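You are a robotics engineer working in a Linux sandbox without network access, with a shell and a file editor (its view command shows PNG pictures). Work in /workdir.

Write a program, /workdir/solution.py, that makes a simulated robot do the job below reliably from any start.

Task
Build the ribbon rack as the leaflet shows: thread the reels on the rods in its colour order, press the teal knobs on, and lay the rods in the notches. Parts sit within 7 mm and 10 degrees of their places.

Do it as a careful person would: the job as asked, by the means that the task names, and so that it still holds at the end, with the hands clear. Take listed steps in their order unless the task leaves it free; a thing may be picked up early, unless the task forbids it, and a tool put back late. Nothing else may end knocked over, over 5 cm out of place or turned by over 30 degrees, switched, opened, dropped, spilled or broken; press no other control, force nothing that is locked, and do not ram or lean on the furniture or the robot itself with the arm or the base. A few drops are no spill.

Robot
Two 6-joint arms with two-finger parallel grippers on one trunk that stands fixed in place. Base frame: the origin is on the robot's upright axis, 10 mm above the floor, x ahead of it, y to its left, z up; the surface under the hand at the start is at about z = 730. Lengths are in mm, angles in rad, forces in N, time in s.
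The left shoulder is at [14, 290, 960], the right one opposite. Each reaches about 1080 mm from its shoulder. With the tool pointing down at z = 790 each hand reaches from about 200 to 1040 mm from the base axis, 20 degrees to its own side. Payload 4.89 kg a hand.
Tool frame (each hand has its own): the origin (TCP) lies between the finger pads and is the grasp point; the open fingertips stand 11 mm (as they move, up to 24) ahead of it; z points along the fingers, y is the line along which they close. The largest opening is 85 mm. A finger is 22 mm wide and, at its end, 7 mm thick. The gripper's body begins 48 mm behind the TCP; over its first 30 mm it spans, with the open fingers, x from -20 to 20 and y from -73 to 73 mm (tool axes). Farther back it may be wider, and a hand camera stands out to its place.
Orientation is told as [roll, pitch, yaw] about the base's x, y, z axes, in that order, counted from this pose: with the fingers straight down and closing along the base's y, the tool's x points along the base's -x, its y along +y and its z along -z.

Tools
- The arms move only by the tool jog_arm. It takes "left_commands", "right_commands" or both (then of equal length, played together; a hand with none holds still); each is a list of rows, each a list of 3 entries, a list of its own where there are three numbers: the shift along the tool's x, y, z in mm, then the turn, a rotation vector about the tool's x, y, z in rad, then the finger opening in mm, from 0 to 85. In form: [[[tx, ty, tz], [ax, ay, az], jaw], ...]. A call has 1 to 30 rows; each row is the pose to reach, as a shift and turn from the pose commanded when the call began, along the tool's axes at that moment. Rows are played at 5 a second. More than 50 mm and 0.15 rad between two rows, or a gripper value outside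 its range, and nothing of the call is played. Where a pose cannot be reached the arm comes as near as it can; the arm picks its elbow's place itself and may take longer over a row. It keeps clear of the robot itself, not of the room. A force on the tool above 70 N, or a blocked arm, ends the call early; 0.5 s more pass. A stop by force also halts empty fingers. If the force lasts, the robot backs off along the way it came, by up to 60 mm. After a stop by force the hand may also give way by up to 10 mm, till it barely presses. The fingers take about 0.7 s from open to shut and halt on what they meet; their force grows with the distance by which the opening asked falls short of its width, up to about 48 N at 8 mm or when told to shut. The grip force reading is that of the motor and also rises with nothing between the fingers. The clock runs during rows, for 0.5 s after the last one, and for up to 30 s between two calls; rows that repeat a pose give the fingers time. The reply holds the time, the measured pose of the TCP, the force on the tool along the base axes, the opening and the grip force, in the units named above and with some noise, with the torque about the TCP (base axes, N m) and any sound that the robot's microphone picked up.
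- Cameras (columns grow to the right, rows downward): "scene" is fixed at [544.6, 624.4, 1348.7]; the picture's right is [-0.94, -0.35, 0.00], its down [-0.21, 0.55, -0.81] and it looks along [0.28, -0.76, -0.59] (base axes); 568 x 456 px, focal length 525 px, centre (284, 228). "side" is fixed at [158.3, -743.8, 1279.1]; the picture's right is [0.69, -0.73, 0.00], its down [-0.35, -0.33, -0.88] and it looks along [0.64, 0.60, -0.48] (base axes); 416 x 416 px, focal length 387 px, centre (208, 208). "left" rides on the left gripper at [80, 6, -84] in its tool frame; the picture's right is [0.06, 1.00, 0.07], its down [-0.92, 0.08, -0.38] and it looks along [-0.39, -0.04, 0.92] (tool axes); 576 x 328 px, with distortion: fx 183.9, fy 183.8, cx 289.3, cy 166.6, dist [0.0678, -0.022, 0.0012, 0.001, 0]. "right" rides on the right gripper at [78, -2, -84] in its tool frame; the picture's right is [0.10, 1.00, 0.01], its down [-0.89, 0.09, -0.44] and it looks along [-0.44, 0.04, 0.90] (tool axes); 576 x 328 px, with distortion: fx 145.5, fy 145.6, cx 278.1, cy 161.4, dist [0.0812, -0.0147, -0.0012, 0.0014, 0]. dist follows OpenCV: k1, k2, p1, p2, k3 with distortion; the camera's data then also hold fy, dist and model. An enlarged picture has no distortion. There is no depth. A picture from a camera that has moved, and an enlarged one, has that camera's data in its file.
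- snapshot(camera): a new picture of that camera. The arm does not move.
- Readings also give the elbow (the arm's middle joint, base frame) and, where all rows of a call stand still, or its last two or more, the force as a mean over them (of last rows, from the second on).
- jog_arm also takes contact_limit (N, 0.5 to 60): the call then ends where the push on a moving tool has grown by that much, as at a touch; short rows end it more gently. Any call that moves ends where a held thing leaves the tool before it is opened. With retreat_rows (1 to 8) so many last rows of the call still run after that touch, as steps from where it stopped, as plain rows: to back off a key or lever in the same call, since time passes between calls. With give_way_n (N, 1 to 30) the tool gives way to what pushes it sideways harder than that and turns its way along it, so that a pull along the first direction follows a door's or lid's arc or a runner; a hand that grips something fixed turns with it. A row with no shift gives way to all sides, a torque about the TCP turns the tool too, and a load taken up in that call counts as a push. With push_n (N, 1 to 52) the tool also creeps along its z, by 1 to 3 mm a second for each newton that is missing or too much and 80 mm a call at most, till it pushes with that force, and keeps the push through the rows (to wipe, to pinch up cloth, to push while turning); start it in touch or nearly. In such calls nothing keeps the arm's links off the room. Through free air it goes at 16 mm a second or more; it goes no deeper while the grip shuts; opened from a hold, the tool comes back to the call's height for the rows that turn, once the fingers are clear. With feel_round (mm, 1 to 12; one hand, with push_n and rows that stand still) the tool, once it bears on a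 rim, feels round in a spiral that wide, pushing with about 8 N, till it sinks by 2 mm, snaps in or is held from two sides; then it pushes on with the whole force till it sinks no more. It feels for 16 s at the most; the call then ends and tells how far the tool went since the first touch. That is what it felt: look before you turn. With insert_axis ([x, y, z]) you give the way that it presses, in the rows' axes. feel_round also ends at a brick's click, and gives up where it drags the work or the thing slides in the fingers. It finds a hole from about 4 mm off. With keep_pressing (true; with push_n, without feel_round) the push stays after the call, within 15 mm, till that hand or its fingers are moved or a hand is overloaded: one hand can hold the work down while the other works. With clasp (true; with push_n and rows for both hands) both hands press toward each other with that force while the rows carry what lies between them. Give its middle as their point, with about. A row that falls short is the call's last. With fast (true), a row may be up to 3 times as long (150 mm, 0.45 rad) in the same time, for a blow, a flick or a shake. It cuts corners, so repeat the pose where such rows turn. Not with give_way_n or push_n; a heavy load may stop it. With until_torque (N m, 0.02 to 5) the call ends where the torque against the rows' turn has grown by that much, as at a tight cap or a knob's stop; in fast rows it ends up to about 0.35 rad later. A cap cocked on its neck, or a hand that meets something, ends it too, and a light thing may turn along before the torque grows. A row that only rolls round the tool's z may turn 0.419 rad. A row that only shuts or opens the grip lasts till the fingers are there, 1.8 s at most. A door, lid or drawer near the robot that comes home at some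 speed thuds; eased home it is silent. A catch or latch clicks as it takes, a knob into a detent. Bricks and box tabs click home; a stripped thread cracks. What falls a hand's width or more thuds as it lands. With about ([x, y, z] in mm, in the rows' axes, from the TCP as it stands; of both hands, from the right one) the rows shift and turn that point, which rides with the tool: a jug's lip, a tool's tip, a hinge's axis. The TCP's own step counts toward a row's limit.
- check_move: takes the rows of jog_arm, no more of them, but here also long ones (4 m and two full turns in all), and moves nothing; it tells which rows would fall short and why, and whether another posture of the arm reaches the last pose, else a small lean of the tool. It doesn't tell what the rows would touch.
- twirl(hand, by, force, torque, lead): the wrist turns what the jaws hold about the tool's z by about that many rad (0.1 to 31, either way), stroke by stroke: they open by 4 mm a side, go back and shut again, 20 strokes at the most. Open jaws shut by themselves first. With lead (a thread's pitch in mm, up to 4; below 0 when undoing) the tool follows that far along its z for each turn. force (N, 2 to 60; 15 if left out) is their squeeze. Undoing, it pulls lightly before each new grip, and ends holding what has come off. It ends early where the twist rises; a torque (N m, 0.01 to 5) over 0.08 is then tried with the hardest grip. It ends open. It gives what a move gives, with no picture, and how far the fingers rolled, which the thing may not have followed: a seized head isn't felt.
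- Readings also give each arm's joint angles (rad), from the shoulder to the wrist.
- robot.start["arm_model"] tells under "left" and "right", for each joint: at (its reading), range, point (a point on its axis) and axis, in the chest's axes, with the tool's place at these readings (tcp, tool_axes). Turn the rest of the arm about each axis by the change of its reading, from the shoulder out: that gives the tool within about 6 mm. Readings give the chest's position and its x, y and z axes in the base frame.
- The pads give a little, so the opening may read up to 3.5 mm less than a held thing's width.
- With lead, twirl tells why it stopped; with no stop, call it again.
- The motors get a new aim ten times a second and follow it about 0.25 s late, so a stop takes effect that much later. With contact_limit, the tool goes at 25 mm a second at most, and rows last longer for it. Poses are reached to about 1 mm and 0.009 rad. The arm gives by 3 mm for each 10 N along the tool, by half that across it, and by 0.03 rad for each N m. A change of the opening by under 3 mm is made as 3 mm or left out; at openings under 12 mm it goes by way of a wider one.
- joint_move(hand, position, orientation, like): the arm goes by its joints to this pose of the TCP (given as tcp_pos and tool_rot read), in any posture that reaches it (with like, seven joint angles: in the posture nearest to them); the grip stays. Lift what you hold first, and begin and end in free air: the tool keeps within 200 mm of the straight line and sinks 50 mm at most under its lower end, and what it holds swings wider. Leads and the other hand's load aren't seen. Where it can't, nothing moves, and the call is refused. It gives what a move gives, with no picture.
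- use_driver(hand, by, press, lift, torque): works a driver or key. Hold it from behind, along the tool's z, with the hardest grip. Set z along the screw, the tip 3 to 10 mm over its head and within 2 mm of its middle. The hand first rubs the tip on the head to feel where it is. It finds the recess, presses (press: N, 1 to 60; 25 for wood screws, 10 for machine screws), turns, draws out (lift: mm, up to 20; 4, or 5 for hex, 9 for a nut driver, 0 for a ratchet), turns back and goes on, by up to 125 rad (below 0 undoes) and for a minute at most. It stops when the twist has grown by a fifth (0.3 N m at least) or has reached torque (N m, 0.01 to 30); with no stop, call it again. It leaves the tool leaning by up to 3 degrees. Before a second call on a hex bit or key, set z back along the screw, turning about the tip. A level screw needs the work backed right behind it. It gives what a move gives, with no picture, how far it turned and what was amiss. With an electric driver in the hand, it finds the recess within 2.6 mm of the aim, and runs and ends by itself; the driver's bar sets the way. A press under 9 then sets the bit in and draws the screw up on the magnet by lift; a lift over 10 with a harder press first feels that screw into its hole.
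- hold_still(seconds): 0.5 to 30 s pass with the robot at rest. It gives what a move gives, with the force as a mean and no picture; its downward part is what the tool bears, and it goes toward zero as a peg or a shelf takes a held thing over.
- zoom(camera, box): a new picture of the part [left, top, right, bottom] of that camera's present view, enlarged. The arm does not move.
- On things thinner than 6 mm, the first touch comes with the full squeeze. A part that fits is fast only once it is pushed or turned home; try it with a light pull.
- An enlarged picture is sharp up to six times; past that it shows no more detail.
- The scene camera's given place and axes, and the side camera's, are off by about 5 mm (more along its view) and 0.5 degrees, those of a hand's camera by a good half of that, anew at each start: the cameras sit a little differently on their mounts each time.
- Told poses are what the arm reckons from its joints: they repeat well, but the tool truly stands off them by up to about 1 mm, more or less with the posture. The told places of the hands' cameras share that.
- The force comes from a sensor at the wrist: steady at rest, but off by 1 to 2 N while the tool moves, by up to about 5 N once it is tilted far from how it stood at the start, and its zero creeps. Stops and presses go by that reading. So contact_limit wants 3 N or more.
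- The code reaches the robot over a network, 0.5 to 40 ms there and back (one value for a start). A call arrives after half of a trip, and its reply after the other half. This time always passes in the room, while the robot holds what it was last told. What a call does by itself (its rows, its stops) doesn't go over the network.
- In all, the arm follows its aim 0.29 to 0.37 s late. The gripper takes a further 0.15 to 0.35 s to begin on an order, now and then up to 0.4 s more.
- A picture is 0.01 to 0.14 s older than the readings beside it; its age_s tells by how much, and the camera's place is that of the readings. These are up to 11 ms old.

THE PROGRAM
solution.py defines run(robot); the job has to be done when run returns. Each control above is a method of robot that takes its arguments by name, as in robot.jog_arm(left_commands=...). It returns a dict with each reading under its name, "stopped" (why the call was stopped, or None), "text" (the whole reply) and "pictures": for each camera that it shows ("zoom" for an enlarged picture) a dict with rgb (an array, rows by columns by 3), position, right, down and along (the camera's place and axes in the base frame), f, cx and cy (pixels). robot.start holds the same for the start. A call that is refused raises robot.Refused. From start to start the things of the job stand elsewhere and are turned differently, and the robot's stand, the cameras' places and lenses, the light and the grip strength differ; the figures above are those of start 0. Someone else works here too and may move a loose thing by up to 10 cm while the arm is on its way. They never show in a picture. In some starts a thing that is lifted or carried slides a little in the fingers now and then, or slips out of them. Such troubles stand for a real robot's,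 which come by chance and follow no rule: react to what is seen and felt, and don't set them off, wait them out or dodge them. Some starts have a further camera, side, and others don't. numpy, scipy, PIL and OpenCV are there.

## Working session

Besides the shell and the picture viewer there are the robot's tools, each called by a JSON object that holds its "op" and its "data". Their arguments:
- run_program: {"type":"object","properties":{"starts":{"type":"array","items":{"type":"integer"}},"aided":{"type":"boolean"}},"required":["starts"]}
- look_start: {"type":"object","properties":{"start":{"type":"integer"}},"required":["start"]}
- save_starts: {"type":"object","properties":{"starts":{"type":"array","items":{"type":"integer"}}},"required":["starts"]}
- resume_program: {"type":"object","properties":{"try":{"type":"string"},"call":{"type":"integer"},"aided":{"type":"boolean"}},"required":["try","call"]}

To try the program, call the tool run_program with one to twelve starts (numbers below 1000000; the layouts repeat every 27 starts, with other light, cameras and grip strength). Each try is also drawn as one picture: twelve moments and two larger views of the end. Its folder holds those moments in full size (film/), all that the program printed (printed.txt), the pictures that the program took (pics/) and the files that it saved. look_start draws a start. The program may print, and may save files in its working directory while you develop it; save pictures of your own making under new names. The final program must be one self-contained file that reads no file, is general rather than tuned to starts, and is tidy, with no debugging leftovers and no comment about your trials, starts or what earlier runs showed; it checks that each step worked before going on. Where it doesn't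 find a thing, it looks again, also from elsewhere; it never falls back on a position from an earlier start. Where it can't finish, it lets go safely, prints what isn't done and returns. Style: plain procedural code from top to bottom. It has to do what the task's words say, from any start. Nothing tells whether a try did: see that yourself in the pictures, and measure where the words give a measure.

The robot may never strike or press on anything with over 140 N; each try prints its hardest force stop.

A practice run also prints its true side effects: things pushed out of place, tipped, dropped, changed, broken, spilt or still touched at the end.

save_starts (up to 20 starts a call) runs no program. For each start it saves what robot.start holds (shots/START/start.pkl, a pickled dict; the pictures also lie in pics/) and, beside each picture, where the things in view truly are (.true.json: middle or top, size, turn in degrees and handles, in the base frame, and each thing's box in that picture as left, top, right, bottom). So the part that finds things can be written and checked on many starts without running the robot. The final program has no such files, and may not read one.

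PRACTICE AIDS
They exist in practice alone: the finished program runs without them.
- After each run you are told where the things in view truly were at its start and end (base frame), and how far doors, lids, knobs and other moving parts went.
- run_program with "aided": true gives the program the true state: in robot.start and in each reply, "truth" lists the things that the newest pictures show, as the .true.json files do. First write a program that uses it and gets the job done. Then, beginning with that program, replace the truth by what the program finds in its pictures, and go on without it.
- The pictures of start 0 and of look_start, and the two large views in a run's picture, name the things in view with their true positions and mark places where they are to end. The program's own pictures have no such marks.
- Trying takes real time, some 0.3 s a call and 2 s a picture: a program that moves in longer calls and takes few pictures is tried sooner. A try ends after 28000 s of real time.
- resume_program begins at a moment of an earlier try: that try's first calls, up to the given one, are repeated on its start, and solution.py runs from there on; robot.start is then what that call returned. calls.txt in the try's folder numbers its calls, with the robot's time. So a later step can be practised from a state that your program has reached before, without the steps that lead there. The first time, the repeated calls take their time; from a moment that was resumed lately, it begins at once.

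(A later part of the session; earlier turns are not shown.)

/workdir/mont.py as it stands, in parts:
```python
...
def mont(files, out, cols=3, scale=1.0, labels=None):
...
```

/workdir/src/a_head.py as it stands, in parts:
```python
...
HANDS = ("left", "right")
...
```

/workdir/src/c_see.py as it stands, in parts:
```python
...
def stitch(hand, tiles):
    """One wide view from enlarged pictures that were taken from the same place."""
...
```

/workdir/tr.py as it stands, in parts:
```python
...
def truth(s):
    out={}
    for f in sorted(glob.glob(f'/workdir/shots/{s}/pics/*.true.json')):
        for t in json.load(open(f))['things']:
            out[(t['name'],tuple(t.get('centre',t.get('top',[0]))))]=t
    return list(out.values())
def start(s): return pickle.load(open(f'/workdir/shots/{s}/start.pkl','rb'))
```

```bash
cd /workdir && for f in dev.py mont.py tr.py t6.py t1.py lib1.py t4.py; do echo "=== $f"; cat $f; done; echo; cat solution.py
```

```text
=== dev.py
import glob,pickle,json,time,sys
for _f in sorted(glob.glob('/workdir/src/[a-y]_*.py')): exec(compile(open(_f).read(),_f,'exec'))
from mont import mont
from tr import truth,start
np.set_printoptions(precision=2,suppress=True,linewidth=200)
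job.update(camera_fix={h:np.eye(4) for h in HANDS},scale=0.96)
def draw(view,items,mag=1,edges=False,crop=None):
    im=np.clip(view['rgb'],0,255).astype(np.uint8)[:,:,::-1].copy()
    im=cv2.resize(im,None,fx=mag,fy=mag,interpolation=cv2.INTER_CUBIC)
    def dot(px,c):
        for u,v in np.round((px+0.5)*mag-0.5).astype(int):
            if 0<=v<im.shape[0] and 0<=u<im.shape[1]: im[v,u]=c
    if edges: dot(view['pixels'],(0,255,0))
    for sh,T in items:
        p,w=visible_edges(dict(sh,pitch=sh['pitch']/2),T,view,job['scale']); dot(project(view,carry(T,p*job['scale'])),(255,0,0))
    if crop is not None:
        c=(project(view,crop[0])+0.5)*mag; im=cv2.getRectSubPix(im,(crop[1],crop[1]),(float(round(c[0]))+.5,float(round(c[1]))+.5))
    return im
=== mont.py
import sys, cv2, numpy as np
def mont(files, out, cols=3, scale=1.0, labels=None):
    ims=[cv2.imread(f) if isinstance(f,str) else f for f in files]
    ims=[cv2.resize(i,None,fx=scale,fy=scale,interpolation=cv2.INTER_CUBIC if scale>1 else cv2.INTER_AREA) for i in ims]
    h=max(i.shape[0] for i in ims); w=max(i.shape[1] for i in ims)
    rows=(len(ims)+cols-1)//cols
    M=np.zeros((rows*h,cols*w,3),np.uint8)
    for k,i in enumerate(ims):
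        r,c=divmod(k,cols); M[r*h:r*h+i.shape[0],c*w:c*w+i.shape[1]]=i
        lab=labels[k] if labels else (files[k][-22:] if isinstance(files[k],str) else str(k))
        cv2.putText(M,str(lab),(c*w+3,r*h+12),cv2.FONT_HERSHEY_SIMPLEX,0.4,(0,255,255),1)
    cv2.imwrite(out,M)
if __name__=='__main__':
    mont(sys.argv[4:],sys.argv[1],int(sys.argv[2]),float(sys.argv[3]))
=== tr.py
import json,glob,pickle
def truth(s):
    out={}
    for f in sorted(glob.glob(f'/workdir/shots/{s}/pics/*.true.json')):
        for t in json.load(open(f))['things']:
            out[(t['name'],tuple(t.get('centre',t.get('top',[0]))))]=t
    return list(out.values())
def start(s): return pickle.load(open(f'/workdir/shots/{s}/start.pkl','rb'))
=== t6.py
from dev import *
s=int(sys.argv[1])
D=pickle.load(open(f'runs/005_start{s}/survey.pkl','rb'))
V=[stitch(h,d[h]) for d in D for h in HANDS]
TR=truth(s); t=time.time()
for v in V[:6]:
    for kind in ('ribbon','twine'):
        F=search(new_thing(kind),[v],[745],8)
        print(kind,[(round(f['match'],2).item(),*(lambda t:(t['name'].split()[1][:2],int(length(np.array(t['centre'])-f['pose'][:3,3]))))(min(TR,key=lambda t:length(np.array(t['centre'])-f['pose'][:3,3])))) for f in F[:7]])
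print(time.time()-t)
=== t1.py
from dev import *
from scipy.optimize import least_squares
D=pickle.load(open('runs/005_start0/survey.pkl','rb'))
t=time.time(); V=[stitch(h,d[h]) for d in D for h in HANDS]; print(time.time()-t,[len(v['pixels']) for v in V],V[0]['rgb'].shape,V[0]['f'])
def reel(R,a,b,c): return dict(drums=[(R-1,-9,9)],circles=[(a,9),(b,9),(c,9)],pitch=3)
SH={'ribbon':reel(25,6,10,22),'twine':reel(20,6,9.5,17.5)}
obs=[];P=[]
for t in truth(0):
    if not t['name'].endswith('reel'): continue
    sh=SH[t['name'].split()[1]]; P.append(np.array(t['centre'])+[0,0,8.64])
    for v in V:
        if not in_view(v,project(v,np.array(t['centre'])+30*heading(np.arange(8.)))).all(): continue
        T,q,s=fit(sh,frame(t['centre']),[v],[9,9,0,0,0,0,0.02],reach=8)
        T,q,s=fit(sh,T,[v],[9,9,0,0,0,0,0.02],reach=8)
        if q>0.8: obs.append((v,len(P)-1,project(v,carry(T,[0,0,9*s]))))
print(len(obs))
def res(x):
    for k,h in enumerate(HANDS): job['camera_fix'][h]=frame(x[6*k:6*k+3],turn(x[6*k+3:6*k+6]/1000))
    Q=x[12:].reshape(-1,3)
    return np.concatenate([project(v,Q[i])-px for v,i,px in obs]+[x[:12]/30])
r=least_squares(res,np.r_[np.zeros(12),np.ravel(P)],loss='soft_l1',f_scale=0.3); e=res(r.x)
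print(r.x[:12],np.std(e),np.median(abs(e))); print(r.x[12:].reshape(-1,3)-P)
pickle.dump(job['camera_fix'],open('fix0.pkl','wb'))
cv2.imwrite('v/a.png',draw(V[4],[],1,True))
=== lib1.py
import numpy as np, cv2, pickle, time
from scipy.spatial.transform import Rotation as Rot
DOWN=np.diag([-1.,1.,-1.]); HANDS=('left','right')
S={}
def rot_of(rpy): return Rot.from_euler('xyz',rpy).as_matrix()@DOWN
def pose(h):
    r=S['r']; return np.array(r[h+'_tcp_pos']),rot_of(r[h+'_tool_rot'])
def init(robot):
    S['robot']=robot; S['r']=robot.start; S['jaw']={'left':85,'right':85}; S['mount']={}
    for h in HANDS:
        p,R=pose(h); c=robot.start['pictures'][h]
        S['mount'][h]=dict(c,p=R.T@(c['position']-p),R=R.T@np.column_stack([c['right'],c['down'],c['along']]))
def move2(goals,step=45,extra=0,**kw):
    D={}
    for h,(p,R) in goals.items():
        p0,R0=pose(h)
        D[h]=(R0.T@(np.array(p,float)-p0),Rot.from_matrix(R0.T@R).as_rotvec())
    n=int(max(max(1,np.ceil(np.linalg.norm(d)/step),np.ceil(np.linalg.norm(rv)/0.14)) for d,rv in D.values()))
    S['r']=S['robot'].jog_arm(**{h+'_commands':[[(d*min(1,(i+1)/n)).tolist(),(rv*min(1,(i+1)/n)).tolist(),S['jaw'][h]] for i in range(n+extra)] for h,(d,rv) in D.items()},**kw)
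    if S['r']['stopped']: print('stopped',S['r']['stopped'])
    return S['r']
def move(h,p,R,**kw): return move2({h:(p,R)},**kw)
def zoom_tan(h,lo,hi):
    m=S['mount'][h]; t=np.array([lo,hi],float); r2=np.minimum((t**2).sum(1),2.5)[:,None]
    px=t*(1+m['dist'][0]*r2+m['dist'][1]*r2**2)*m['f']+[m['cx'],m['cy']]
    H,W=m['rgb'].shape[:2]
    px=np.clip(px,0,[W,H])
    return S['robot'].zoom(camera=h,box=[int(round(v)) for v in px.ravel()])['pictures']['zoom']
def zoom_at(h,c,rad):
    m=S['mount'][h]; p,R=pose(h); v=m['R'].T@(R.T@(np.array(c)-p)-m['p']); t=v[:2]/v[2]; e=rad/v[2]*np.sqrt(1+t**2)
    return zoom_tan(h,t-e,t+e)
def tiles(h):
    return [zoom_tan(h,(u0,v0),(u1,v1)) for u0,u1 in ((-1.05,0.02),(-0.02,1.05)) for v0,v1 in ((-0.9,-0.28),(-0.32,0.3))]
=== t4.py
from dev import *
job['camera_fix']=pickle.load(open('fix0.pkl','rb'))
def rect(v,o,a,b,ra,rb,k,g=10):
    A,B=np.meshgrid(np.arange(ra[0],ra[1],1/k),np.arange(rb[1],rb[0],-1/k))
    px=project(v,np.array(o)+(A[...,None]*a+B[...,None]*b)).astype(np.float32)
    im=cv2.remap(np.clip(v['rgb'],0,255).astype(np.uint8),px[...,0],px[...,1],cv2.INTER_CUBIC)[:,:,::-1].copy()
    for x in range(ra[0],ra[1],g): im[::3,int((x-ra[0])*k)]=(0,0,255) if x%(5*g)==0 else (255,255,0)
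    for y in range(rb[1],rb[0],-g): im[int((rb[1]-y)*k),::3]=(0,0,255) if y%(5*g)==0 else (255,255,0)
    return im
if __name__=='__main__':
    D=pickle.load(open('runs/007_start0/close.pkl','rb'))
    ims=[]
    for i in (0,1,3):
        h,p,T,w=D['g'][i]; T=T['left']; v=make_view(h,p)
        ims.append(rect(v,T[:3,3],T[:3,0 if i==0 else 1],Z,(-70,120) if i==0 else (-90,90),(-30,170),3))
    cv2.imwrite('v/a.png',np.hstack(ims))
    d=start(0)
    def tri(obs):
        A=np.zeros((3,3));b=np.zeros(3)
        for c,(u,v) in obs:
            r=unit(np.array(c['along'])+np.array(c['right'])*(u-c['cx'])/c['f']+np.array(c['down'])*(v-c['cy'])/c['f']); M=np.eye(3)-np.outer(r,r); A+=M; b+=M@c['position']
        return np.linalg.solve(A,b)
    z=json.load(open('runs/003_start0/pics/011_zoom.json')); s=d['pictures']['scene']; k=1728/1676
    P=[tri([(z,((a-1117.3)*k,(b-1327.2)*k)),(s,c)]) for (a,b),c in (((1452,1429),(182,247)),((1424,1599),(97,117)),((1169,1581),(215,51)),((1175,1382),(273,160)))]
    print(np.array(P),length(np.diff(P+P[:1],axis=0)))

"""Build the ribbon rack: sides into the base, reels onto the rods, knobs on, rods into the notches."""
import itertools

import cv2
import numpy as np
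from scipy import ndimage
from scipy.optimize import least_squares, linear_sum_assignment
from scipy.spatial import cKDTree
from scipy.spatial.transform import Rotation

HANDS = ("left", "right")
OTHER = {"left": "right", "right": "left"}
X, Y, Z = np.eye(3)
FINGERS_DOWN = np.diag([-1.0, 1.0, -1.0])


def rectangle(x0, x1, y0, y1, z):
    return [(x0, y0, z), (x1, y0, z), (x1, y1, z), (x0, y1, z)]


def reel_shape(radius):
    return {"drums": [(radius, -8.8, 8.8)], "pitch": 3,
            "circles": [(r, z) for r in (5.9, 9.45, radius - 3.05, radius) for z in (-8.8, 8.8)]}


# The kit's proportions in mm. Its actual size is measured as one factor, job["scale"].
SIDE_OUTLINE = [(-70, 0), (-70, 50.3), (-64, 56.3), (-47, 56.3), (-44, 53.3), (-44, 32.8), (-28, 32.8), (-28, 53.3),
                (-25, 56.3), (-8, 56.3), (13, 91.3), (25, 91.3), (28, 88.3), (28, 67.8), (44, 67.8), (44, 88.3),
                (47, 91.3), (64, 91.3), (70, 85.3), (70, 0), (40, 0), (40, -14), (-40, -14), (-40, 0)]
SHAPES = {
    "ribbon": reel_shape(25),
    "twine": reel_shape(20),
    "rod": {"drums": [(16, 0, 12), (7.1, 12, 25.3), (12, 25.3, 28.3), (4.9, 28.3, 147.5)], "pitch": 2.5,
            "circles": [(15.7, 0.5), (15.7, 12), (12, 25.3), (12, 28.3), (3.2, 150)]},
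    "knob": {"drums": [(12, 0, 3), (7.5, 3, 16), (16, 16.3, 27.7)], "pitch": 2,
             "circles": [(5.2, 0), (12, 0), (12, 3), (15.7, 16.3), (15.7, 27.7)]},
    "side": {"plates": [(SIDE_OUTLINE, 4)], "pitch": 4,
             "loops": [[(x, y, z) for y, z in SIDE_OUTLINE] for x in (-4, 4)]},
    "base": {"blocks": [((-85, -75, -18), (85, 75, 0))], "pitch": 4,
             "loops": [rectangle(-85, 85, -75, 75, 0), rectangle(-40, 40, -75, -57.6, 0),
                       rectangle(60.6, 69.4, -40.5, 40.5, 0), rectangle(-69.4, -60.6, -40.5, 40.5, 0)]},
}
job = {}


# ---------------------------------------------------------------- frames and shapes

def unit(v):
    return v / np.maximum(np.linalg.norm(v, axis=-1, keepdims=True), 1e-9)


def length(v):
    return np.linalg.norm(v, axis=-1)


def turn(vector):
    return cv2.Rodrigues(np.asarray(vector, float))[0]


def turn_vector(axes):
    return Rotation.from_matrix(axes).as_rotvec()


def frame(place=(0, 0, 0), axes=np.eye(3)):
    pose = np.eye(4)
    pose[:3, :3], pose[:3, 3] = axes, place
    return pose


def inverse(pose):
    return frame(-pose[:3, :3].T @ pose[:3, 3], pose[:3, :3].T)


def carry(pose, points):
    return np.asarray(points, float) @ pose[:3, :3].T + pose[:3, 3]


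def shifted(pose, by):
    return frame(pose[:3, 3] + by, pose[:3, :3])


def swing(start, end):
    """The smallest rotation that takes one direction to another."""
    axis = np.cross(start, end)
    if length(axis) < 1e-6:
        return np.eye(3) if start @ end > 0 else turn(np.pi * unit(np.cross(start, [0.6, 0.8, 0.1])))
    return turn(unit(axis) * np.arctan2(length(axis), start @ end))


def heading(angle):
    return np.stack([np.cos(angle), np.sin(angle), np.zeros_like(angle)], axis=-1)


def corner_distance(*overs):
    """Signed distance to a solid, from the overshoots along its independent directions."""
    overs = np.stack(overs, axis=-1)
    return length(np.maximum(overs, 0)) + np.minimum(overs.max(-1), 0)


def outline_distance(outline, points):
    start = np.asarray(outline, float)
    run = np.roll(start, -1, axis=0) - start
    u, v = points[..., :1] - start[:, 0], points[..., 1:] - start[:, 1]
    along = np.clip((u * run[:, 0] + v * run[:, 1]) / (run ** 2).sum(1), 0, 1)
    near = np.sqrt(((u - along * run[:, 0]) ** 2 + (v - along * run[:, 1]) ** 2).min(-1))
    crossed = ((v < 0) != (v < run[:, 1])) & ((u * run[:, 1] < v * run[:, 0]) == (run[:, 1] > 0))
    return np.where(crossed.sum(-1) % 2, -near, near)


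def solid_distance(shape, points):
    """Signed distance of points, given in the shape's own frame, from its surface."""
    x, y, z = np.moveaxis(points, -1, 0)
    gaps = [np.full(x.shape, np.inf)]
    for radius, low, high in shape.get("drums", ()):
        gaps.append(corner_distance(np.hypot(x, y) - radius, np.maximum(low - z, z - high)))
    for low, high in shape.get("blocks", ()):
        gaps.append(corner_distance(*np.moveaxis(np.maximum(low - points, points - high), -1, 0)))
    for outline, half in shape.get("plates", ()):
        gaps.append(corner_distance(outline_distance(outline, points[..., 1:]), np.abs(x) - half))
    return np.min(gaps, axis=0)


def shape_edges(shape, pitch, eye=None):
    """Points along a shape's edges and their directions; with an eye, its round flanks too."""
    points, ways, lines = [np.empty((0, 3))], [np.empty((0, 3))], []
    for radius, z in shape.get("circles", ()):
        angles = np.linspace(0, 2 * np.pi, max(16, int(6.3 * radius / pitch)), endpoint=False)
        points.append(radius * heading(angles) + z * Z)
        ways.append(heading(angles + np.pi / 2))
    for loop in shape.get("loops", ()):
        lines += zip(np.array(loop, float), np.roll(loop, -1, axis=0))
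    for radius, low, high in shape.get("drums", ()):
        if eye is None:
            angles = np.arange(4) * np.pi / 2 if high - low > 50 else []
        elif length(eye[:2]) > 1.5 * radius:
            angles = np.arctan2(eye[1], eye[0]) + np.arccos(radius / length(eye[:2])) * np.array([-1, 1])
        else:
            angles = []
        lines += [(radius * heading(a) + low * Z, radius * heading(a) + high * Z) for a in angles]
    for start, end in lines:
        count = int(length(end - start) / pitch)
        points.append(start + np.outer((np.arange(count) + 0.5) / max(count, 1), end - start))
        ways.append(np.tile(unit(end - start), (count, 1)))
    return np.vstack(points), np.vstack(ways)


def hidden_by(shape, points, eye, margin=-0.1):
    """Which points the shape hides from the eye, all in the shape's frame."""
    steps = np.array([0.7, 1.5, 2.5, 4, 6, 8, 10, 12, 14, 17, 20, 24, 28, 33, 39, 46, 54, 63, 74, 90])
    sight = points[:, None] + unit(eye - points)[:, None] * steps[:, None]
    return (solid_distance(shape, sight) < margin).any(1)


# ---------------------------------------------------------------- pictures

def told_camera(picture):
    axes = np.column_stack([picture["right"], picture["down"], picture["along"]])
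    return frame(picture["position"], Rotation.from_matrix(axes).as_matrix())


def camera_of(view):
    return view["told"] @ job["camera_fix"][view["hand"]]


def project(view, points):
    local = carry(inverse(camera_of(view)), points)
    return local[..., :2] / np.maximum(local[..., 2:], 1e-3) * view["f"] + view["centre"]


def rays(view, pixels):
    local = np.concatenate([(pixels - view["centre"]) / view["f"], np.ones_like(pixels[..., :1])], axis=-1)
    return local @ camera_of(view)[:3, :3].T


def in_view(view, pixels):
    rows, columns = view["valid"].shape
    u, v = np.clip(pixels[..., 0], 0, columns - 1), np.clip(pixels[..., 1], 0, rows - 1)
    return view["valid"][v.astype(int), u.astype(int)]


def colours_at(view, points):
    pixels = project(view, points)
    pixels = np.round(pixels[in_view(view, pixels)]).astype(int)
    return view["rgb"][pixels[:, 1], pixels[:, 0]].astype(float)


def edge_key(pixels, angles):
    """Place and direction of an edge as one point, so that near means alike in both."""
    return np.column_stack([pixels, 4 * np.cos(2 * angles), 4 * np.sin(2 * angles)])


def make_view(hand, picture, valid=None):
    """A picture together with its colour edges, located to a fraction of a pixel."""
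    rgb = picture["rgb"]
    valid = np.ones(rgb.shape[:2], bool) if valid is None else valid
    valid = ndimage.binary_erosion(valid, iterations=3)
    soft = np.log(cv2.GaussianBlur(rgb.astype(np.float32), (0, 0), 0.9) + 50)
    du, dv = (cv2.Scharr(soft, cv2.CV_32F, *order) / 32 for order in ((1, 0), (0, 1)))
    uu, uv, vv = (du * du).sum(2), (du * dv).sum(2), (dv * dv).sum(2)
    strength = np.sqrt((uu + vv + np.hypot(uu - vv, 2 * uv)) / 2)
    v, u = np.nonzero(valid & (strength > max(0.012, 3.0 * np.percentile(strength[valid], 30))))
    across = np.arctan2(2 * uv[v, u], (uu - vv)[v, u]) / 2
    step = heading(across)[:, :2]
    pixels = np.column_stack([u, v]).astype(float)
    before, after = (ndimage.map_coordinates(strength, (pixels + k * step).T[::-1], order=1) for k in (-1, 1))
    peak = strength[v, u]
    crest = (peak > before) & (peak >= after) & (2 * peak - before - after > 0.12 * peak)
    pixels += step * ((after - before) / np.maximum(2 * (2 * peak - before - after), 1e-9))[:, None]
    pixels, angles = pixels[crest], across[crest] + np.pi / 2
    return {"hand": hand, "told": told_camera(picture), "f": picture["f"], "rgb": rgb, "valid": valid,
            "centre": np.array([picture["cx"], picture["cy"]]) - 0.5, "pixels": pixels, "angles": angles,
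            "tree": cKDTree(edge_key(pixels, angles))}


def stitch(hand, tiles):
    """One wide view from enlarged pictures that were taken from the same place."""
    f = min(tile["f"] for tile in tiles)
    spans = np.array([[(np.array(corner) - [t["cx"], t["cy"]]) / t["f"] for corner in ((0, 0), t["rgb"].shape[1::-1])]
                      for t in tiles])
    centre = -spans.min((0, 1)) * f
    size = tuple((spans.max((0, 1)) * f + centre).astype(int))
    total, weight = np.zeros(size[::-1] + (3,), np.float32), np.zeros(size[::-1], np.float32)
    for tile in tiles:
        k = f / tile["f"]
        warp = np.array([[k, 0, centre[0] - 0.5 - k * (tile["cx"] - 0.5)], [0, k, centre[1] - 0.5 - k * (tile["cy"] - 0.5)]])
        inner = np.pad(np.ones(np.array(tile["rgb"].shape[:2]) - 4, np.uint8), 2)
        share = cv2.warpAffine(cv2.distanceTransform(inner, cv2.DIST_L1, 3), warp, size)
        image = cv2.warpAffine(tile["rgb"].astype(np.float32), warp, size, flags=cv2.INTER_CUBIC)
        both = (share > 0.5) & (weight > 0.5)
        if both.any():
            image *= np.median((total[both].sum(1) / weight[both] + 1) / (image[both].sum(1) + 1))
        total += image * share[..., None]
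        weight += share
    rgb = np.clip(total / np.maximum(weight, 1e-3)[..., None], 0, None).astype(np.uint16)
    return make_view(hand, dict(tiles[0], rgb=rgb, f=f, cx=centre[0], cy=centre[1]), weight > 0.5)


# ---------------------------------------------------------------- fitting shapes to edges

def visible_edges(shape, pose, view, scale):
    """The edge points of a shape that a view should show, in the shape's frame."""
    eye = carry(inverse(pose), camera_of(view)[:3, 3]) / scale
    points, ways = shape_edges(shape, shape["pitch"], eye)
    keep = in_view(view, project(view, carry(pose, points * scale))) & (length(np.cross(ways, unit(eye - points))) > 0.2)
    keep[keep] = ~hidden_by(shape, points[keep], eye)
    return points[keep], ways[keep]


def match_edges(view, points, ways):
    """For each edge point: the normal of the sight plane through the nearest like edge, and its distance off it."""
    pixels = project(view, points)
    run = project(view, points + 0.1 * ways) - pixels
    angles = np.arctan2(run[:, 1], run[:, 0])
    eye = camera_of(view)[:3, 3]
    if not len(view["pixels"]):
        return np.zeros_like(points), np.zeros(len(points)), np.full(len(points), 1e3), np.ones(len(points))
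    _, nearest = view["tree"].query(edge_key(pixels, angles))
    normals = unit(np.cross(rays(view, view["pixels"][nearest]), ways))
    off = ((points - eye) * normals).sum(1)
    pixel = (points - eye) @ camera_of(view)[:3, 2] / view["f"]
    apart = np.maximum(np.abs(off), (length(view["pixels"][nearest] - pixels) - 1) * pixel)
    apart[np.abs(np.sin(view["angles"][nearest] - angles)) > 0.4] = 1e3
    return normals, off, apart, pixel


def fit(shape, pose, views, slack, reach=4.0, scale=None):
    """Move a shape until its edges lie on those in the views.

    slack tells how far it may shift along and turn about the base axes and how much it may grow.
    Gives the pose, the share of its edges that were found, and the scale.
    """
    scale = job["scale"] if scale is None else scale
    stiffness = np.diag(1 / np.maximum(slack, 1e-5) ** 2)
    moved, found = np.zeros(7), 0.0
    for round_ in range(9):
        if round_ % 5 == 0:
            edges = [(view, *visible_edges(shape, pose, view, scale)) for view in views]
            edges = [entry for entry in edges if len(entry[1]) >= 10]
            if not edges:
                return pose, 0.0, scale
        normal, pull, hits = stiffness.copy(), -stiffness @ moved, []
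        for view, points, ways in edges:
            arms = scale * points @ pose[:3, :3].T
            normals, off, apart, pixel = match_edges(view, pose[:3, 3] + arms, ways @ pose[:3, :3].T)
            fine = 0.5 * pixel + 0.15
            width = np.maximum(reach * 0.65 ** round_, fine)
            weight = 0.2 / fine ** 2 / (1 + (apart / width) ** 2) ** 2
            rows = np.column_stack([normals, np.cross(arms, normals), (arms * normals).sum(1)])
            normal += rows.T @ (rows * weight[:, None])
            pull -= rows.T @ (weight * off)
            hits.append(apart < 1.5 * fine)
        step = np.linalg.solve(normal, pull)
        moved += step
        pose, scale = frame(pose[:3, 3] + step[:3], turn(step[3:6]) @ pose[:3, :3]), scale * (1 + step[6])
        found = np.concatenate(hits).mean()
    return pose, found, scale
import numpy as np, cv2, pickle, time
from scipy.spatial.transform import Rotation as Rot
DOWN=np.diag([-1.,1.,-1.]); HANDS=('left','right')
S={}
def rot_of(rpy): return Rot.from_euler('xyz',rpy).as_matrix()@DOWN
def pose(h):
    r=S['r']; return np.array(r[h+'_tcp_pos']),rot_of(r[h+'_tool_rot'])
def init(robot):
    S['robot']=robot; S['r']=robot.start; S['jaw']={'left':85,'right':85}; S['mount']={}
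    for h in HANDS:
        p,R=pose(h); c=robot.start['pictures'][h]
        S['mount'][h]=dict(c,p=R.T@(c['position']-p),R=R.T@np.column_stack([c['right'],c['down'],c['along']]))
def move2(goals,step=45,extra=0,**kw):
    D={}
    for h,(p,R) in goals.items():
        p0,R0=pose(h)
        D[h]=(R0.T@(np.array(p,float)-p0),Rot.from_matrix(R0.T@R).as_rotvec())
    n=int(max(max(1,np.ceil(np.linalg.norm(d)/step),np.ceil(np.linalg.norm(rv)/0.14)) for d,rv in D.values()))
    S['r']=S['robot'].jog_arm(**{h+'_commands':[[(d*min(1,(i+1)/n)).tolist(),(rv*min(1,(i+1)/n)).tolist(),S['jaw'][h]] for i in range(n+extra)] for h,(d,rv) in D.items()},**kw)
    if S['r']['stopped']: print('stopped',S['r']['stopped'])
    return S['r']
def move(h,p,R,**kw): return move2({h:(p,R)},**kw)
def zoom_tan(h,lo,hi):
    m=S['mount'][h]; t=np.array([lo,hi],float); r2=np.minimum((t**2).sum(1),2.5)[:,None]
    px=t*(1+m['dist'][0]*r2+m['dist'][1]*r2**2)*m['f']+[m['cx'],m['cy']]
    H,W=m['rgb'].shape[:2]
    px=np.clip(px,0,[W,H])
    return S['robot'].zoom(camera=h,box=[int(round(v)) for v in px.ravel()])['pictures']['zoom']
def zoom_at(h,c,rad):
    m=S['mount'][h]; p,R=pose(h); v=m['R'].T@(R.T@(np.array(c)-p)-m['p']); t=v[:2]/v[2]; e=rad/v[2]*np.sqrt(1+t**2)
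    return zoom_tan(h,t-e,t+e)
def tiles(h):
    return [zoom_tan(h,(u0,v0),(u1,v1)) for u0,u1 in ((-1.05,0.02),(-0.02,1.05)) for v0,v1 in ((-0.9,-0.28),(-0.32,0.3))]
FIX= {'left': [[0.9999976558909026, 0.0019549463429017113, -0.0009308047573950564, -1.5348678766609205], [-0.0019565494475309152, 0.9999965990119505, -0.0017244937783694916, -3.8528236856030427], [0.000927430298933841, 0.0017263109015017662, 0.9999980798600125, -5.33510807261984], [0.0, 0.0, 0.0, 1.0]], 'right': [[0.9999678006997091, 0.001983997758750891, 0.007775687537444043, -0.5127643046809449], [-0.001957024889756002, 0.9999920473651721, -0.003474947480486801, -0.6342924918811548], [-0.007782519988253591, 0.003459618375563625, 0.9999637310539456, -0.11631289810651993], [0.0, 0.0, 0.0, 1.0]]}
def grip(h,w):
    S['jaw'][h]=w; S['r']=S['robot'].jog_arm(**{h+'_commands':[[[0,0,0],[0,0,0],w]]}); return S['r']
def rep(tag,h):
    r=S['r']; print(tag,r['time'],r[h+'_tcp_pos'],r[h+'_wrist_force'],r[h+'_width'],r[h+'_grasp_force'],r['stopped'],[l for l in r['text'].split('\n') if not l.startswith(('left_','right_','chest','time','left joints','right joints'))])
def run(robot):
    init(robot); out={}; job.update(camera_fix={k:np.array(v) for k,v in FIX.items()},scale=0.96)
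    np.set_printoptions(precision=2,suppress=True)
    def shot(n,h,c,r):
        p=zoom_at(h,c,r); out.setdefault(n,[]).append((h,p,{k:frame(*pose(k)) for k in HANDS},S['r']['left_width'])); pickle.dump(out,open('close.pkl','wb')); return make_view(h,p)
    def go(h,p,R):
        move(h,p,R); move(h,p,R)
    move2({'left':((600,150,950),rot_of([0,0,0])),'right':((600,-200,1030),rot_of([0,-0.95,1.57]))},extra=2)
    shot('g','right',[600,150,1040],130)
    move('left',(600,150,950),rot_of([0,0,1.57]),extra=2)
    for w in (85,55,30,0):
        grip('left',w); rep('w','left'); shot('g','right',[600,150,1000],85)
    grip('left',70)
    move2({'left':((600,400,980),rot_of([0,0,0])),'right':((700,-300,980),rot_of([0,0,0]))})
    h='right'; side=frame([873.35,-442.6,751.04],turn(Z*np.radians(-15)))
    grip(h,35); R=rot_of([0,0,np.radians(75)]); p=carry(side,[0,5,64])
    move(h,p+[0,0,120],R); move(h,p+[0,0,60],R); v=shot('side',h,carry(side,[0,0,30]),70); side,q,_=fit(SHAPES['side'],side,[v],[3,3,.1,0,0,.05,0]); print(q,side[:3,3])
    R=side[:3,:3]@rot_of([0,0,np.pi/2]); p=carry(side,[0,5,64]); go(h,p,R); grip(h,0); rep('grip',h)
    move(h,p+[0,0,30],R,step=8); rep('lift',h); move(h,p+[0,0,80],R,extra=2)
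    held=inverse(frame(p,R))@side
    T=frame(*pose(h))@held; v=shot('held',h,carry(T,[0,0,20]),70); shot('tab',h,carry(T,[0,-40,-8]),15)
    T2,q,_=fit(SHAPES['side'],T,[v],[2,2,2,.03,.03,.03,0]); d=inverse(T)@T2; print('inhand',q,d[:3,3],turn_vector(d[:3,:3])*57)
    base=frame([789.86,-139.59,747.27],turn(Z*np.radians(172)))
    G=base@frame([65*.96,0,60])@inverse(held); move(h,p+[0,0,80],rot_of([0,0,0])); move(h,G[:3,3],G[:3,:3],extra=2)
    move('left',(600,0,900),rot_of([0,-0.7,-0.7]),extra=2); shot('tab','left',carry(base,[62,0,55]),35); shot('tab','left',carry(base,[62,-38,52]),12); move('left',(600,400,980),rot_of([0,0,0]))
    v=shot('held',h,base[:3,3],90); base,q,_=fit(SHAPES['base'],base,[v],[3,3,.1,0,0,.05,0]); print('base',q,base[:3,3])
    G=base@frame([65*.96,0,0])@inverse(held); go(h,G[:3,3]+[0,0,18],G[:3,:3]); print(G[:3,3]); rep('above',h)
    move(h,G[:3,3]-[0,0,1],G[:3,:3],step=2,contact_limit=6); rep('down',h)
    S['r']=robot.jog_arm(right_commands=[[[0,0,0],[0,0,0],0]]*5,push_n=20,feel_round=3); rep('feel',h)
    S['r']=robot.jog_arm(right_commands=[[[0,0,0],[0,0,0],0]]*5,push_n=40); rep('push',h)
    grip(h,35); rep('open',h); move(h,G[:3,3]+[0,0,100],G[:3,:3],extra=2); shot('held',h,base[:3,3],90)
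    rod=np.array([742.3,-554,730]); R=rot_of([0,0,0]); move(h,[720,-300,930],R)
    for c,w,yaw in (([831,-332],66,0),([663,-297],66,-1.0),([632,-397],56,-1.3)):
        R=rot_of([0,0,yaw]); S['jaw'][h]=w; move(h,c+[930],R); move(h,c+[800],R); go(h,c+[763.5],R); grip(h,0); rep('grip',h); move(h,c+[920],R); rep('up',h)
        go(h,rod+[0,0,175],R); shot('reel',h,rod+[0,0,155],40)
        move(h,rod+[0,0,104],R,step=5,contact_limit=4); rep('thread',h); grip(h,w); rep('open',h); move(h,rod+[0,0,200],R,extra=2); shot('reel',h,rod+[0,0,70],70)
    move(h,[742,-554,1000],R); move(h,[600,-350,1000],rot_of([0,0,0]))
    h='left'; c=[838.5,108.8]; R=rot_of([0,0,1.4]); S['jaw'][h]=46; move(h,c+[950],R); move(h,[838.5,90,930],R)
    R=turn(X*0.35)@R; p=np.array(c+[759])-R[:,2]*12; move(h,p-R[:,2]*130,R); move(h,p,R,step=15); move(h,p,R); grip(h,0); rep('grip',h); move(h,p-R[:,2]*180,R); rep('up',h)
    p=p+[832-c[0],160-c[1],144]; move(h,p+[0,0,25],R); go(h,p+[0,0,5],R)
    v=shot('knob',h,[832,160,890],30); K,q,_=fit(SHAPES['knob'],frame([832,160,887]),[v],[3,3,.3,0,0,0,0]); print('knob',q,K[:3,3])
    v=shot('knob',h,[832,160,800],70); Rd,q,_=fit(SHAPES['rod'],frame([832,160,738]),[v],[3,3,.3,0,0,0,0]); print('rod',q,Rd[:3,3]); print(p)
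    move(h,p-[0,0,14],R,step=2,contact_limit=4); rep('down',h)
    for n in (8,16,24,32,42,52):
        S['r']=robot.jog_arm(left_commands=[[[0,0,0],[0,0,0],0]]*4,push_n=n,insert_axis=(R.T@-Z).tolist()); rep('push%d'%n,h)
    grip(h,50); rep('open',h); move(h,p+[0,0,40],R,extra=2); v=shot('knob',h,[832,160,880],30)
    K,q,_=fit(SHAPES['knob'],frame([832,160,872]),[v],[.5,.5,5,0,0,0,0]); print('knob',q,K[:3,3])
```

```bash
cd /workdir && python - <<'E'
from dev import *
D=pickle.load(open('runs/005_start17/survey.pkl','rb'))
V=[stitch(h,d[h]) for d in D for h in HANDS]
print([v['rgb'].shape for v in V[:2]],[v['f'] for v in V[:2]])
mont([np.clip(v['rgb'],0,255).astype(np.uint8)[:,:,::-1] for v in V[:8]],'v/a.png',2,0.8)
for t in truth(17): print(t['name'],t.get('centre'),t.get('size'),t.get('turn'), {k:v for k,v in t.items() if k not in('name','centre','size','turn','box')})
E
```

```text
[(602, 1061, 3), (609, 1102, 3)] [476.6, 506.4]
ribbon rack base [672.0, -20.0, 741.0] [160.0, 142.0, 17.0] None {'yaw': -169.0, 'tilt': 0, 'foot_top_z': [733.0, 750.0]}
rack side [777.0, 288.0, 790.0] [132.0, 8.0, 100.0] None {'yaw': 93.0, 'tilt': 0, 'foot_top_z': [740.0, 840.0]}
reel rod [671.0, 135.0, 803.0] [30.0, 30.0, 142.0] None {'yaw': -178.0, 'tilt': 0, 'foot_top_z': [733.0, 874.0]}
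pink twine reel [626.0, 261.0, 749.0] [38.0, 38.0, 17.0] None {'yaw': 131.0, 'tilt': 0, 'foot_top_z': [740.0, 757.0]}
yellow twine reel [597.0, -390.0, 749.0] [38.0, 38.0, 17.0] None {'yaw': -115.0, 'tilt': 0, 'foot_top_z': [740.0, 757.0]}
green twine reel [484.0, 327.0, 741.0] [38.0, 38.0, 17.0] None {'yaw': 179.0, 'tilt': 0, 'foot_top_z': [733.0, 750.0]}
blue twine reel [822.0, -310.0, 749.0] [38.0, 38.0, 17.0] None {'yaw': -51.0, 'tilt': 0, 'foot_top_z': [740.0, 757.0]}
purple twine reel [503.0, 165.0, 746.0] [38.0, 38.0, 17.0] None {'yaw': -81.0, 'tilt': 16, 'foot_top_z': [732.0, 760.0]}
red twine reel [831.0, -122.0, 741.0] [38.0, 38.0, 17.0] None {'yaw': -79.0, 'tilt': 0, 'foot_top_z': [733.0, 750.0]}
rack side [788.0, -270.0, 790.0] [132.0, 8.0, 100.0] None {'yaw': 92.0, 'tilt': 0, 'foot_top_z': [740.0, 840.0]}
reel rod [721.0, -332.0, 811.0] [30.0, 30.0, 142.0] None {'yaw': -13.0, 'tilt': 0, 'foot_top_z': [740.0, 882.0]}
blue ribbon reel [561.0, 253.0, 749.0] [47.0, 47.0, 17.0] None {'yaw': -77.0, 'tilt': 0, 'foot_top_z': [740.0, 757.0]}
red ribbon reel [612.0, 391.0, 749.0] [47.0, 47.0, 17.0] None {'yaw': 179.0, 'tilt': 0, 'foot_top_z': [740.0, 757.0]}
yellow ribbon reel [791.0, -376.0, 749.0] [47.0, 47.0, 17.0] None {'yaw': 174.0, 'tilt': 0, 'foot_top_z': [740.0, 757.0]}
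purple ribbon reel [611.0, -300.0, 749.0] [47.0, 47.0, 17.0] None {'yaw': -66.0, 'tilt': 0, 'foot_top_z': [740.0, 757.0]}
pink ribbon reel [688.0, -386.0, 749.0] [47.0, 47.0, 17.0] None {'yaw': 29.0, 'tilt': 0, 'foot_top_z': [740.0, 757.0]}
```

View /workdir/v/a.png

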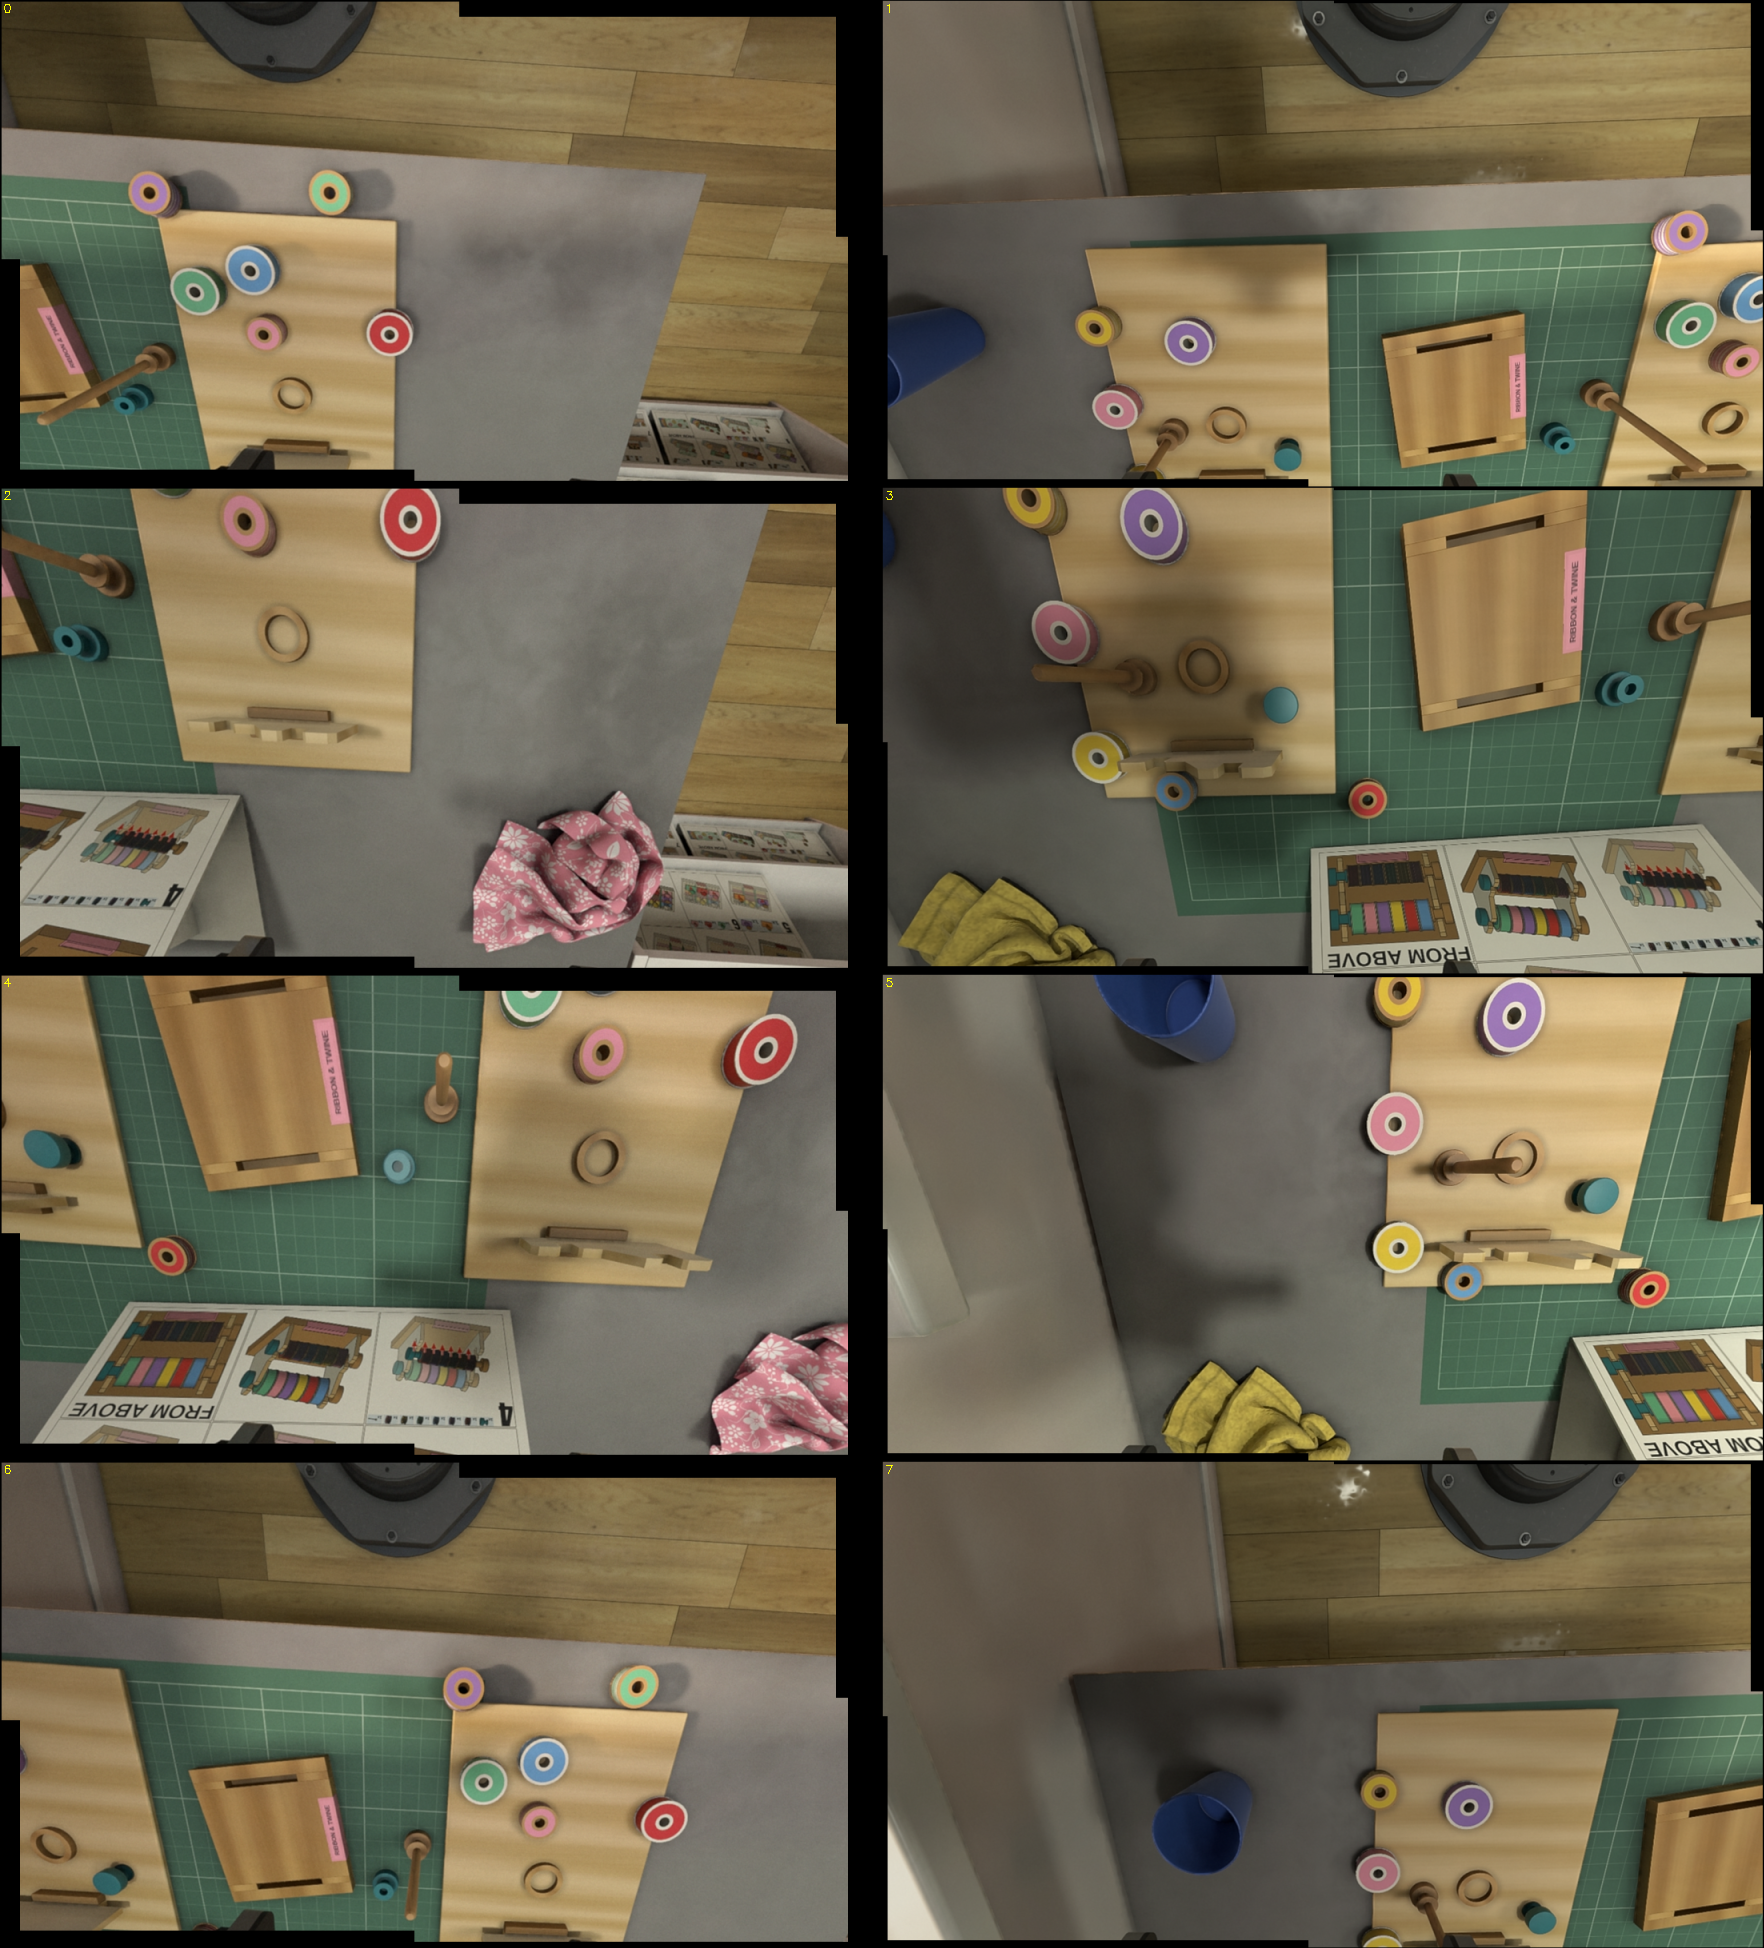

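View /workdir/start0/pics/000_scene.png

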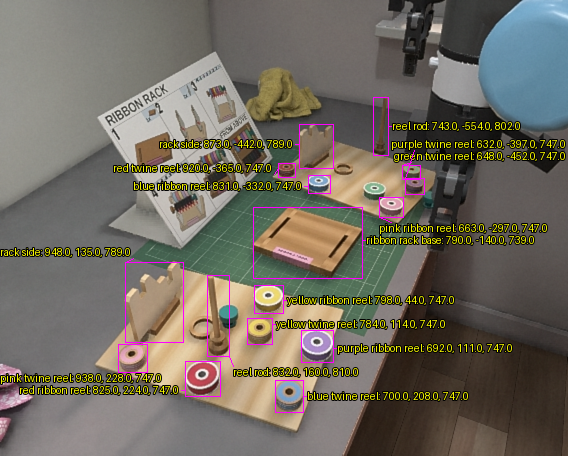

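```bash
cd /workdir && df -h . | tail -1 && python - <<'E'
from dev import *
d=start(0)
for h in HANDS:
    m=d['arm_model'][h]
    print(h,{k:v for k,v in m.items() if k!='joints'})
    for j in m['joints']: print('  ',j)
print([k for k in d])
print({k:(v if k!='rgb' else v.shape) for k,v in d['pictures']['left'].items()})
E
sed -n 1,200p runs/007_start0/printed.txt | cut -c1-220 | sed -n '5,14p;24,42p'
```

```text
/dev/vda        252G  1.8G   80G   3% /
left {'at': [0.34156, 0.22986, 0.0, 1.66225, 1.89176, 1.5708, 0.34226], 'range': [[-2.96706, 2.96706], [-1.65806, 1.95477], [0.0, 0.0], [0.03491, 2.86234], [-1.15192, 4.76475], [-2.96706, 2.96706], [-3.05433, 3.05433]], 'point': [[60.0, 420.0, 0.0], [13.8, 290.0, 0.0], [13.8, 290.0, 0.0], [148.9, 381.0, 413.8], [499.4, 256.4, 290.1], [456.8, 136.7, 290.1], [551.0, 103.2, 190.0]], 'axis': [[0.0, 0.0, -1.0], [0.335, 0.9422, 0.0], [0.0, 0.0, 0.0], [0.335, 0.9422, 0.0], [-0.335, -0.9422, 0.0], [0.9422, -0.335, -0.0003], [0.0003, -0.0001, 1.0]], 'slides': [False, False, False, False, False, False, False], 'tcp': [551.0, 103.2, 48.0], 'tool_axes': [[-1.0, -0.0007, 0.0003], [-0.0007, 1.0, 0.0001], [-0.0003, 0.0001, -1.0]]}
0.9774436090225563 [ 873.19 -442.54  751.04]
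grip 26.0 [874.0, -437.9, 814.9] [-0.2, 0.3, -0.1] 7.6 48.1 None []
lift 27.4 [874.2, -437.9, 845.4] [-0.5, -0.1, -0.5] 7.6 47.6 None []
inhand 0.9016393442622951 [-0.03  0.27 -0.04] [-0.15 -0.08 -0.07]
base 0.8095238095238095 [ 790.17 -139.56  747.24]
[ 727.68 -135.88  811.24]
above 42.6 [728.2, -135.6, 829.3] [0.0, -0.3, -0.2] 7.6 47.5 None []
down 45.2 [727.7, -135.5, 810.7] [-0.1, 0.0, 1.3] 7.6 47.8 None []
feel 62.6 [730.7, -136.2, 809.9] [-2.4, 1.0, 9.0] 7.6 48.3 None ['the right tool went since the first touch: [2.7, -0.6, -0.6]']
push 64.2 [731.1, -136.5, 809.9] [-8.8, -2.1, 39.5] 7.6 48.3 None []
grip 115.2 [637.1, -398.5, 779.0] [-3.2, -0.4, 6.0] 0.0 37.7 stopped in row 1 (right hand): the force on the tool passed its limit at 81 N (the readings are from after the stop); the commanded pose is now the measured on
stopped stopped in row 3 (right hand): the held thing left the tool; the commanded pose is now the measured one
up 116.2 [634.1, -397.0, 849.5] [0.2, 0.3, -0.2] 0.0 36.9 stopped in row 3 (right hand): the held thing left the tool; the commanded pose is now the measured one ['stops so far: 1, the hardest at 81 N', 'stopped in row 3
stopped stopped in row 4 (right hand): the force on the tool changed by as much as was asked; the commanded pose now lies on the row's line, as far along as the tool got
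thread 120.0 [742.8, -553.6, 898.0] [-0.1, 0.4, 1.4] 0.0 37.2 stopped in row 4 (right hand): the force on the tool changed by as much as was asked; the commanded pose now lies on the row's line, as far along as the tool 
open 121.6 [742.7, -553.7, 897.9] [0.4, 0.0, 0.0] 56.0 0.0 None ['stops so far: 1, the hardest at 81 N']
grip 136.1 [838.9, 104.4, 770.2] [-0.4, -0.5, 0.7] 30.4 48.1 None ['stops so far: 1, the hardest at 81 N']
up 137.6 [836.7, 46.9, 928.3] [-0.5, -0.4, 0.2] 30.4 47.8 None ['left hand out of reach, approached as far as the arm can: row 4 (row 4: joint 3 at its end (1 is at the shoulder); short by 12.0 mm and 0.0 rad)', 'stops s
knob 0.8235294117647058 [831.37 158.88 886.9 ]
rod 0.8814432989690721 [831.29 159.35 738.02]
[832.   155.89 914.27]
stopped stopped in row 10 (left hand): the force on the tool changed by as much as was asked; the commanded pose now lies on the row's line, as far along as the tool got
down 143.2 [832.5, 155.9, 905.2] [-0.4, -1.2, 2.2] 30.4 47.6 stopped in row 10 (left hand): the force on the tool changed by as much as was asked; the commanded pose now lies on the row's line, as far along as the tool g
push8 144.6 [832.5, 156.3, 904.8] [-0.9, -1.2, 8.1] 30.4 48.0 None ['stops so far: 1, the hardest at 81 N']
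push16 146.1 [832.7, 155.9, 903.7] [-1.5, -1.4, 15.4] 30.4 48.1 None ['heard: snap', 'stops so far: 1, the hardest at 81 N']
push24 147.5 [833.0, 155.5, 903.3] [-0.9, -0.8, 23.9] 30.4 47.9 None ['stops so far: 1, the hardest at 81 N']
push32 148.9 [833.7, 155.4, 903.2] [-1.1, -1.0, 30.8] 30.4 48.5 None ['stops so far: 1, the hardest at 81 N']
push42 150.3 [834.2, 154.9, 902.7] [-1.3, 0.1, 40.9] 30.4 47.8 None ['stops so far: 1, the hardest at 81 N']
push52 151.8 [834.6, 155.1, 893.3] [-1.0, -0.5, 41.8] 30.0 47.7 None ['stops so far: 1, the hardest at 81 N']Traceback (most recent call last):
  File "<stdin>", line 6, in <module>
KeyError: 'joints'
```

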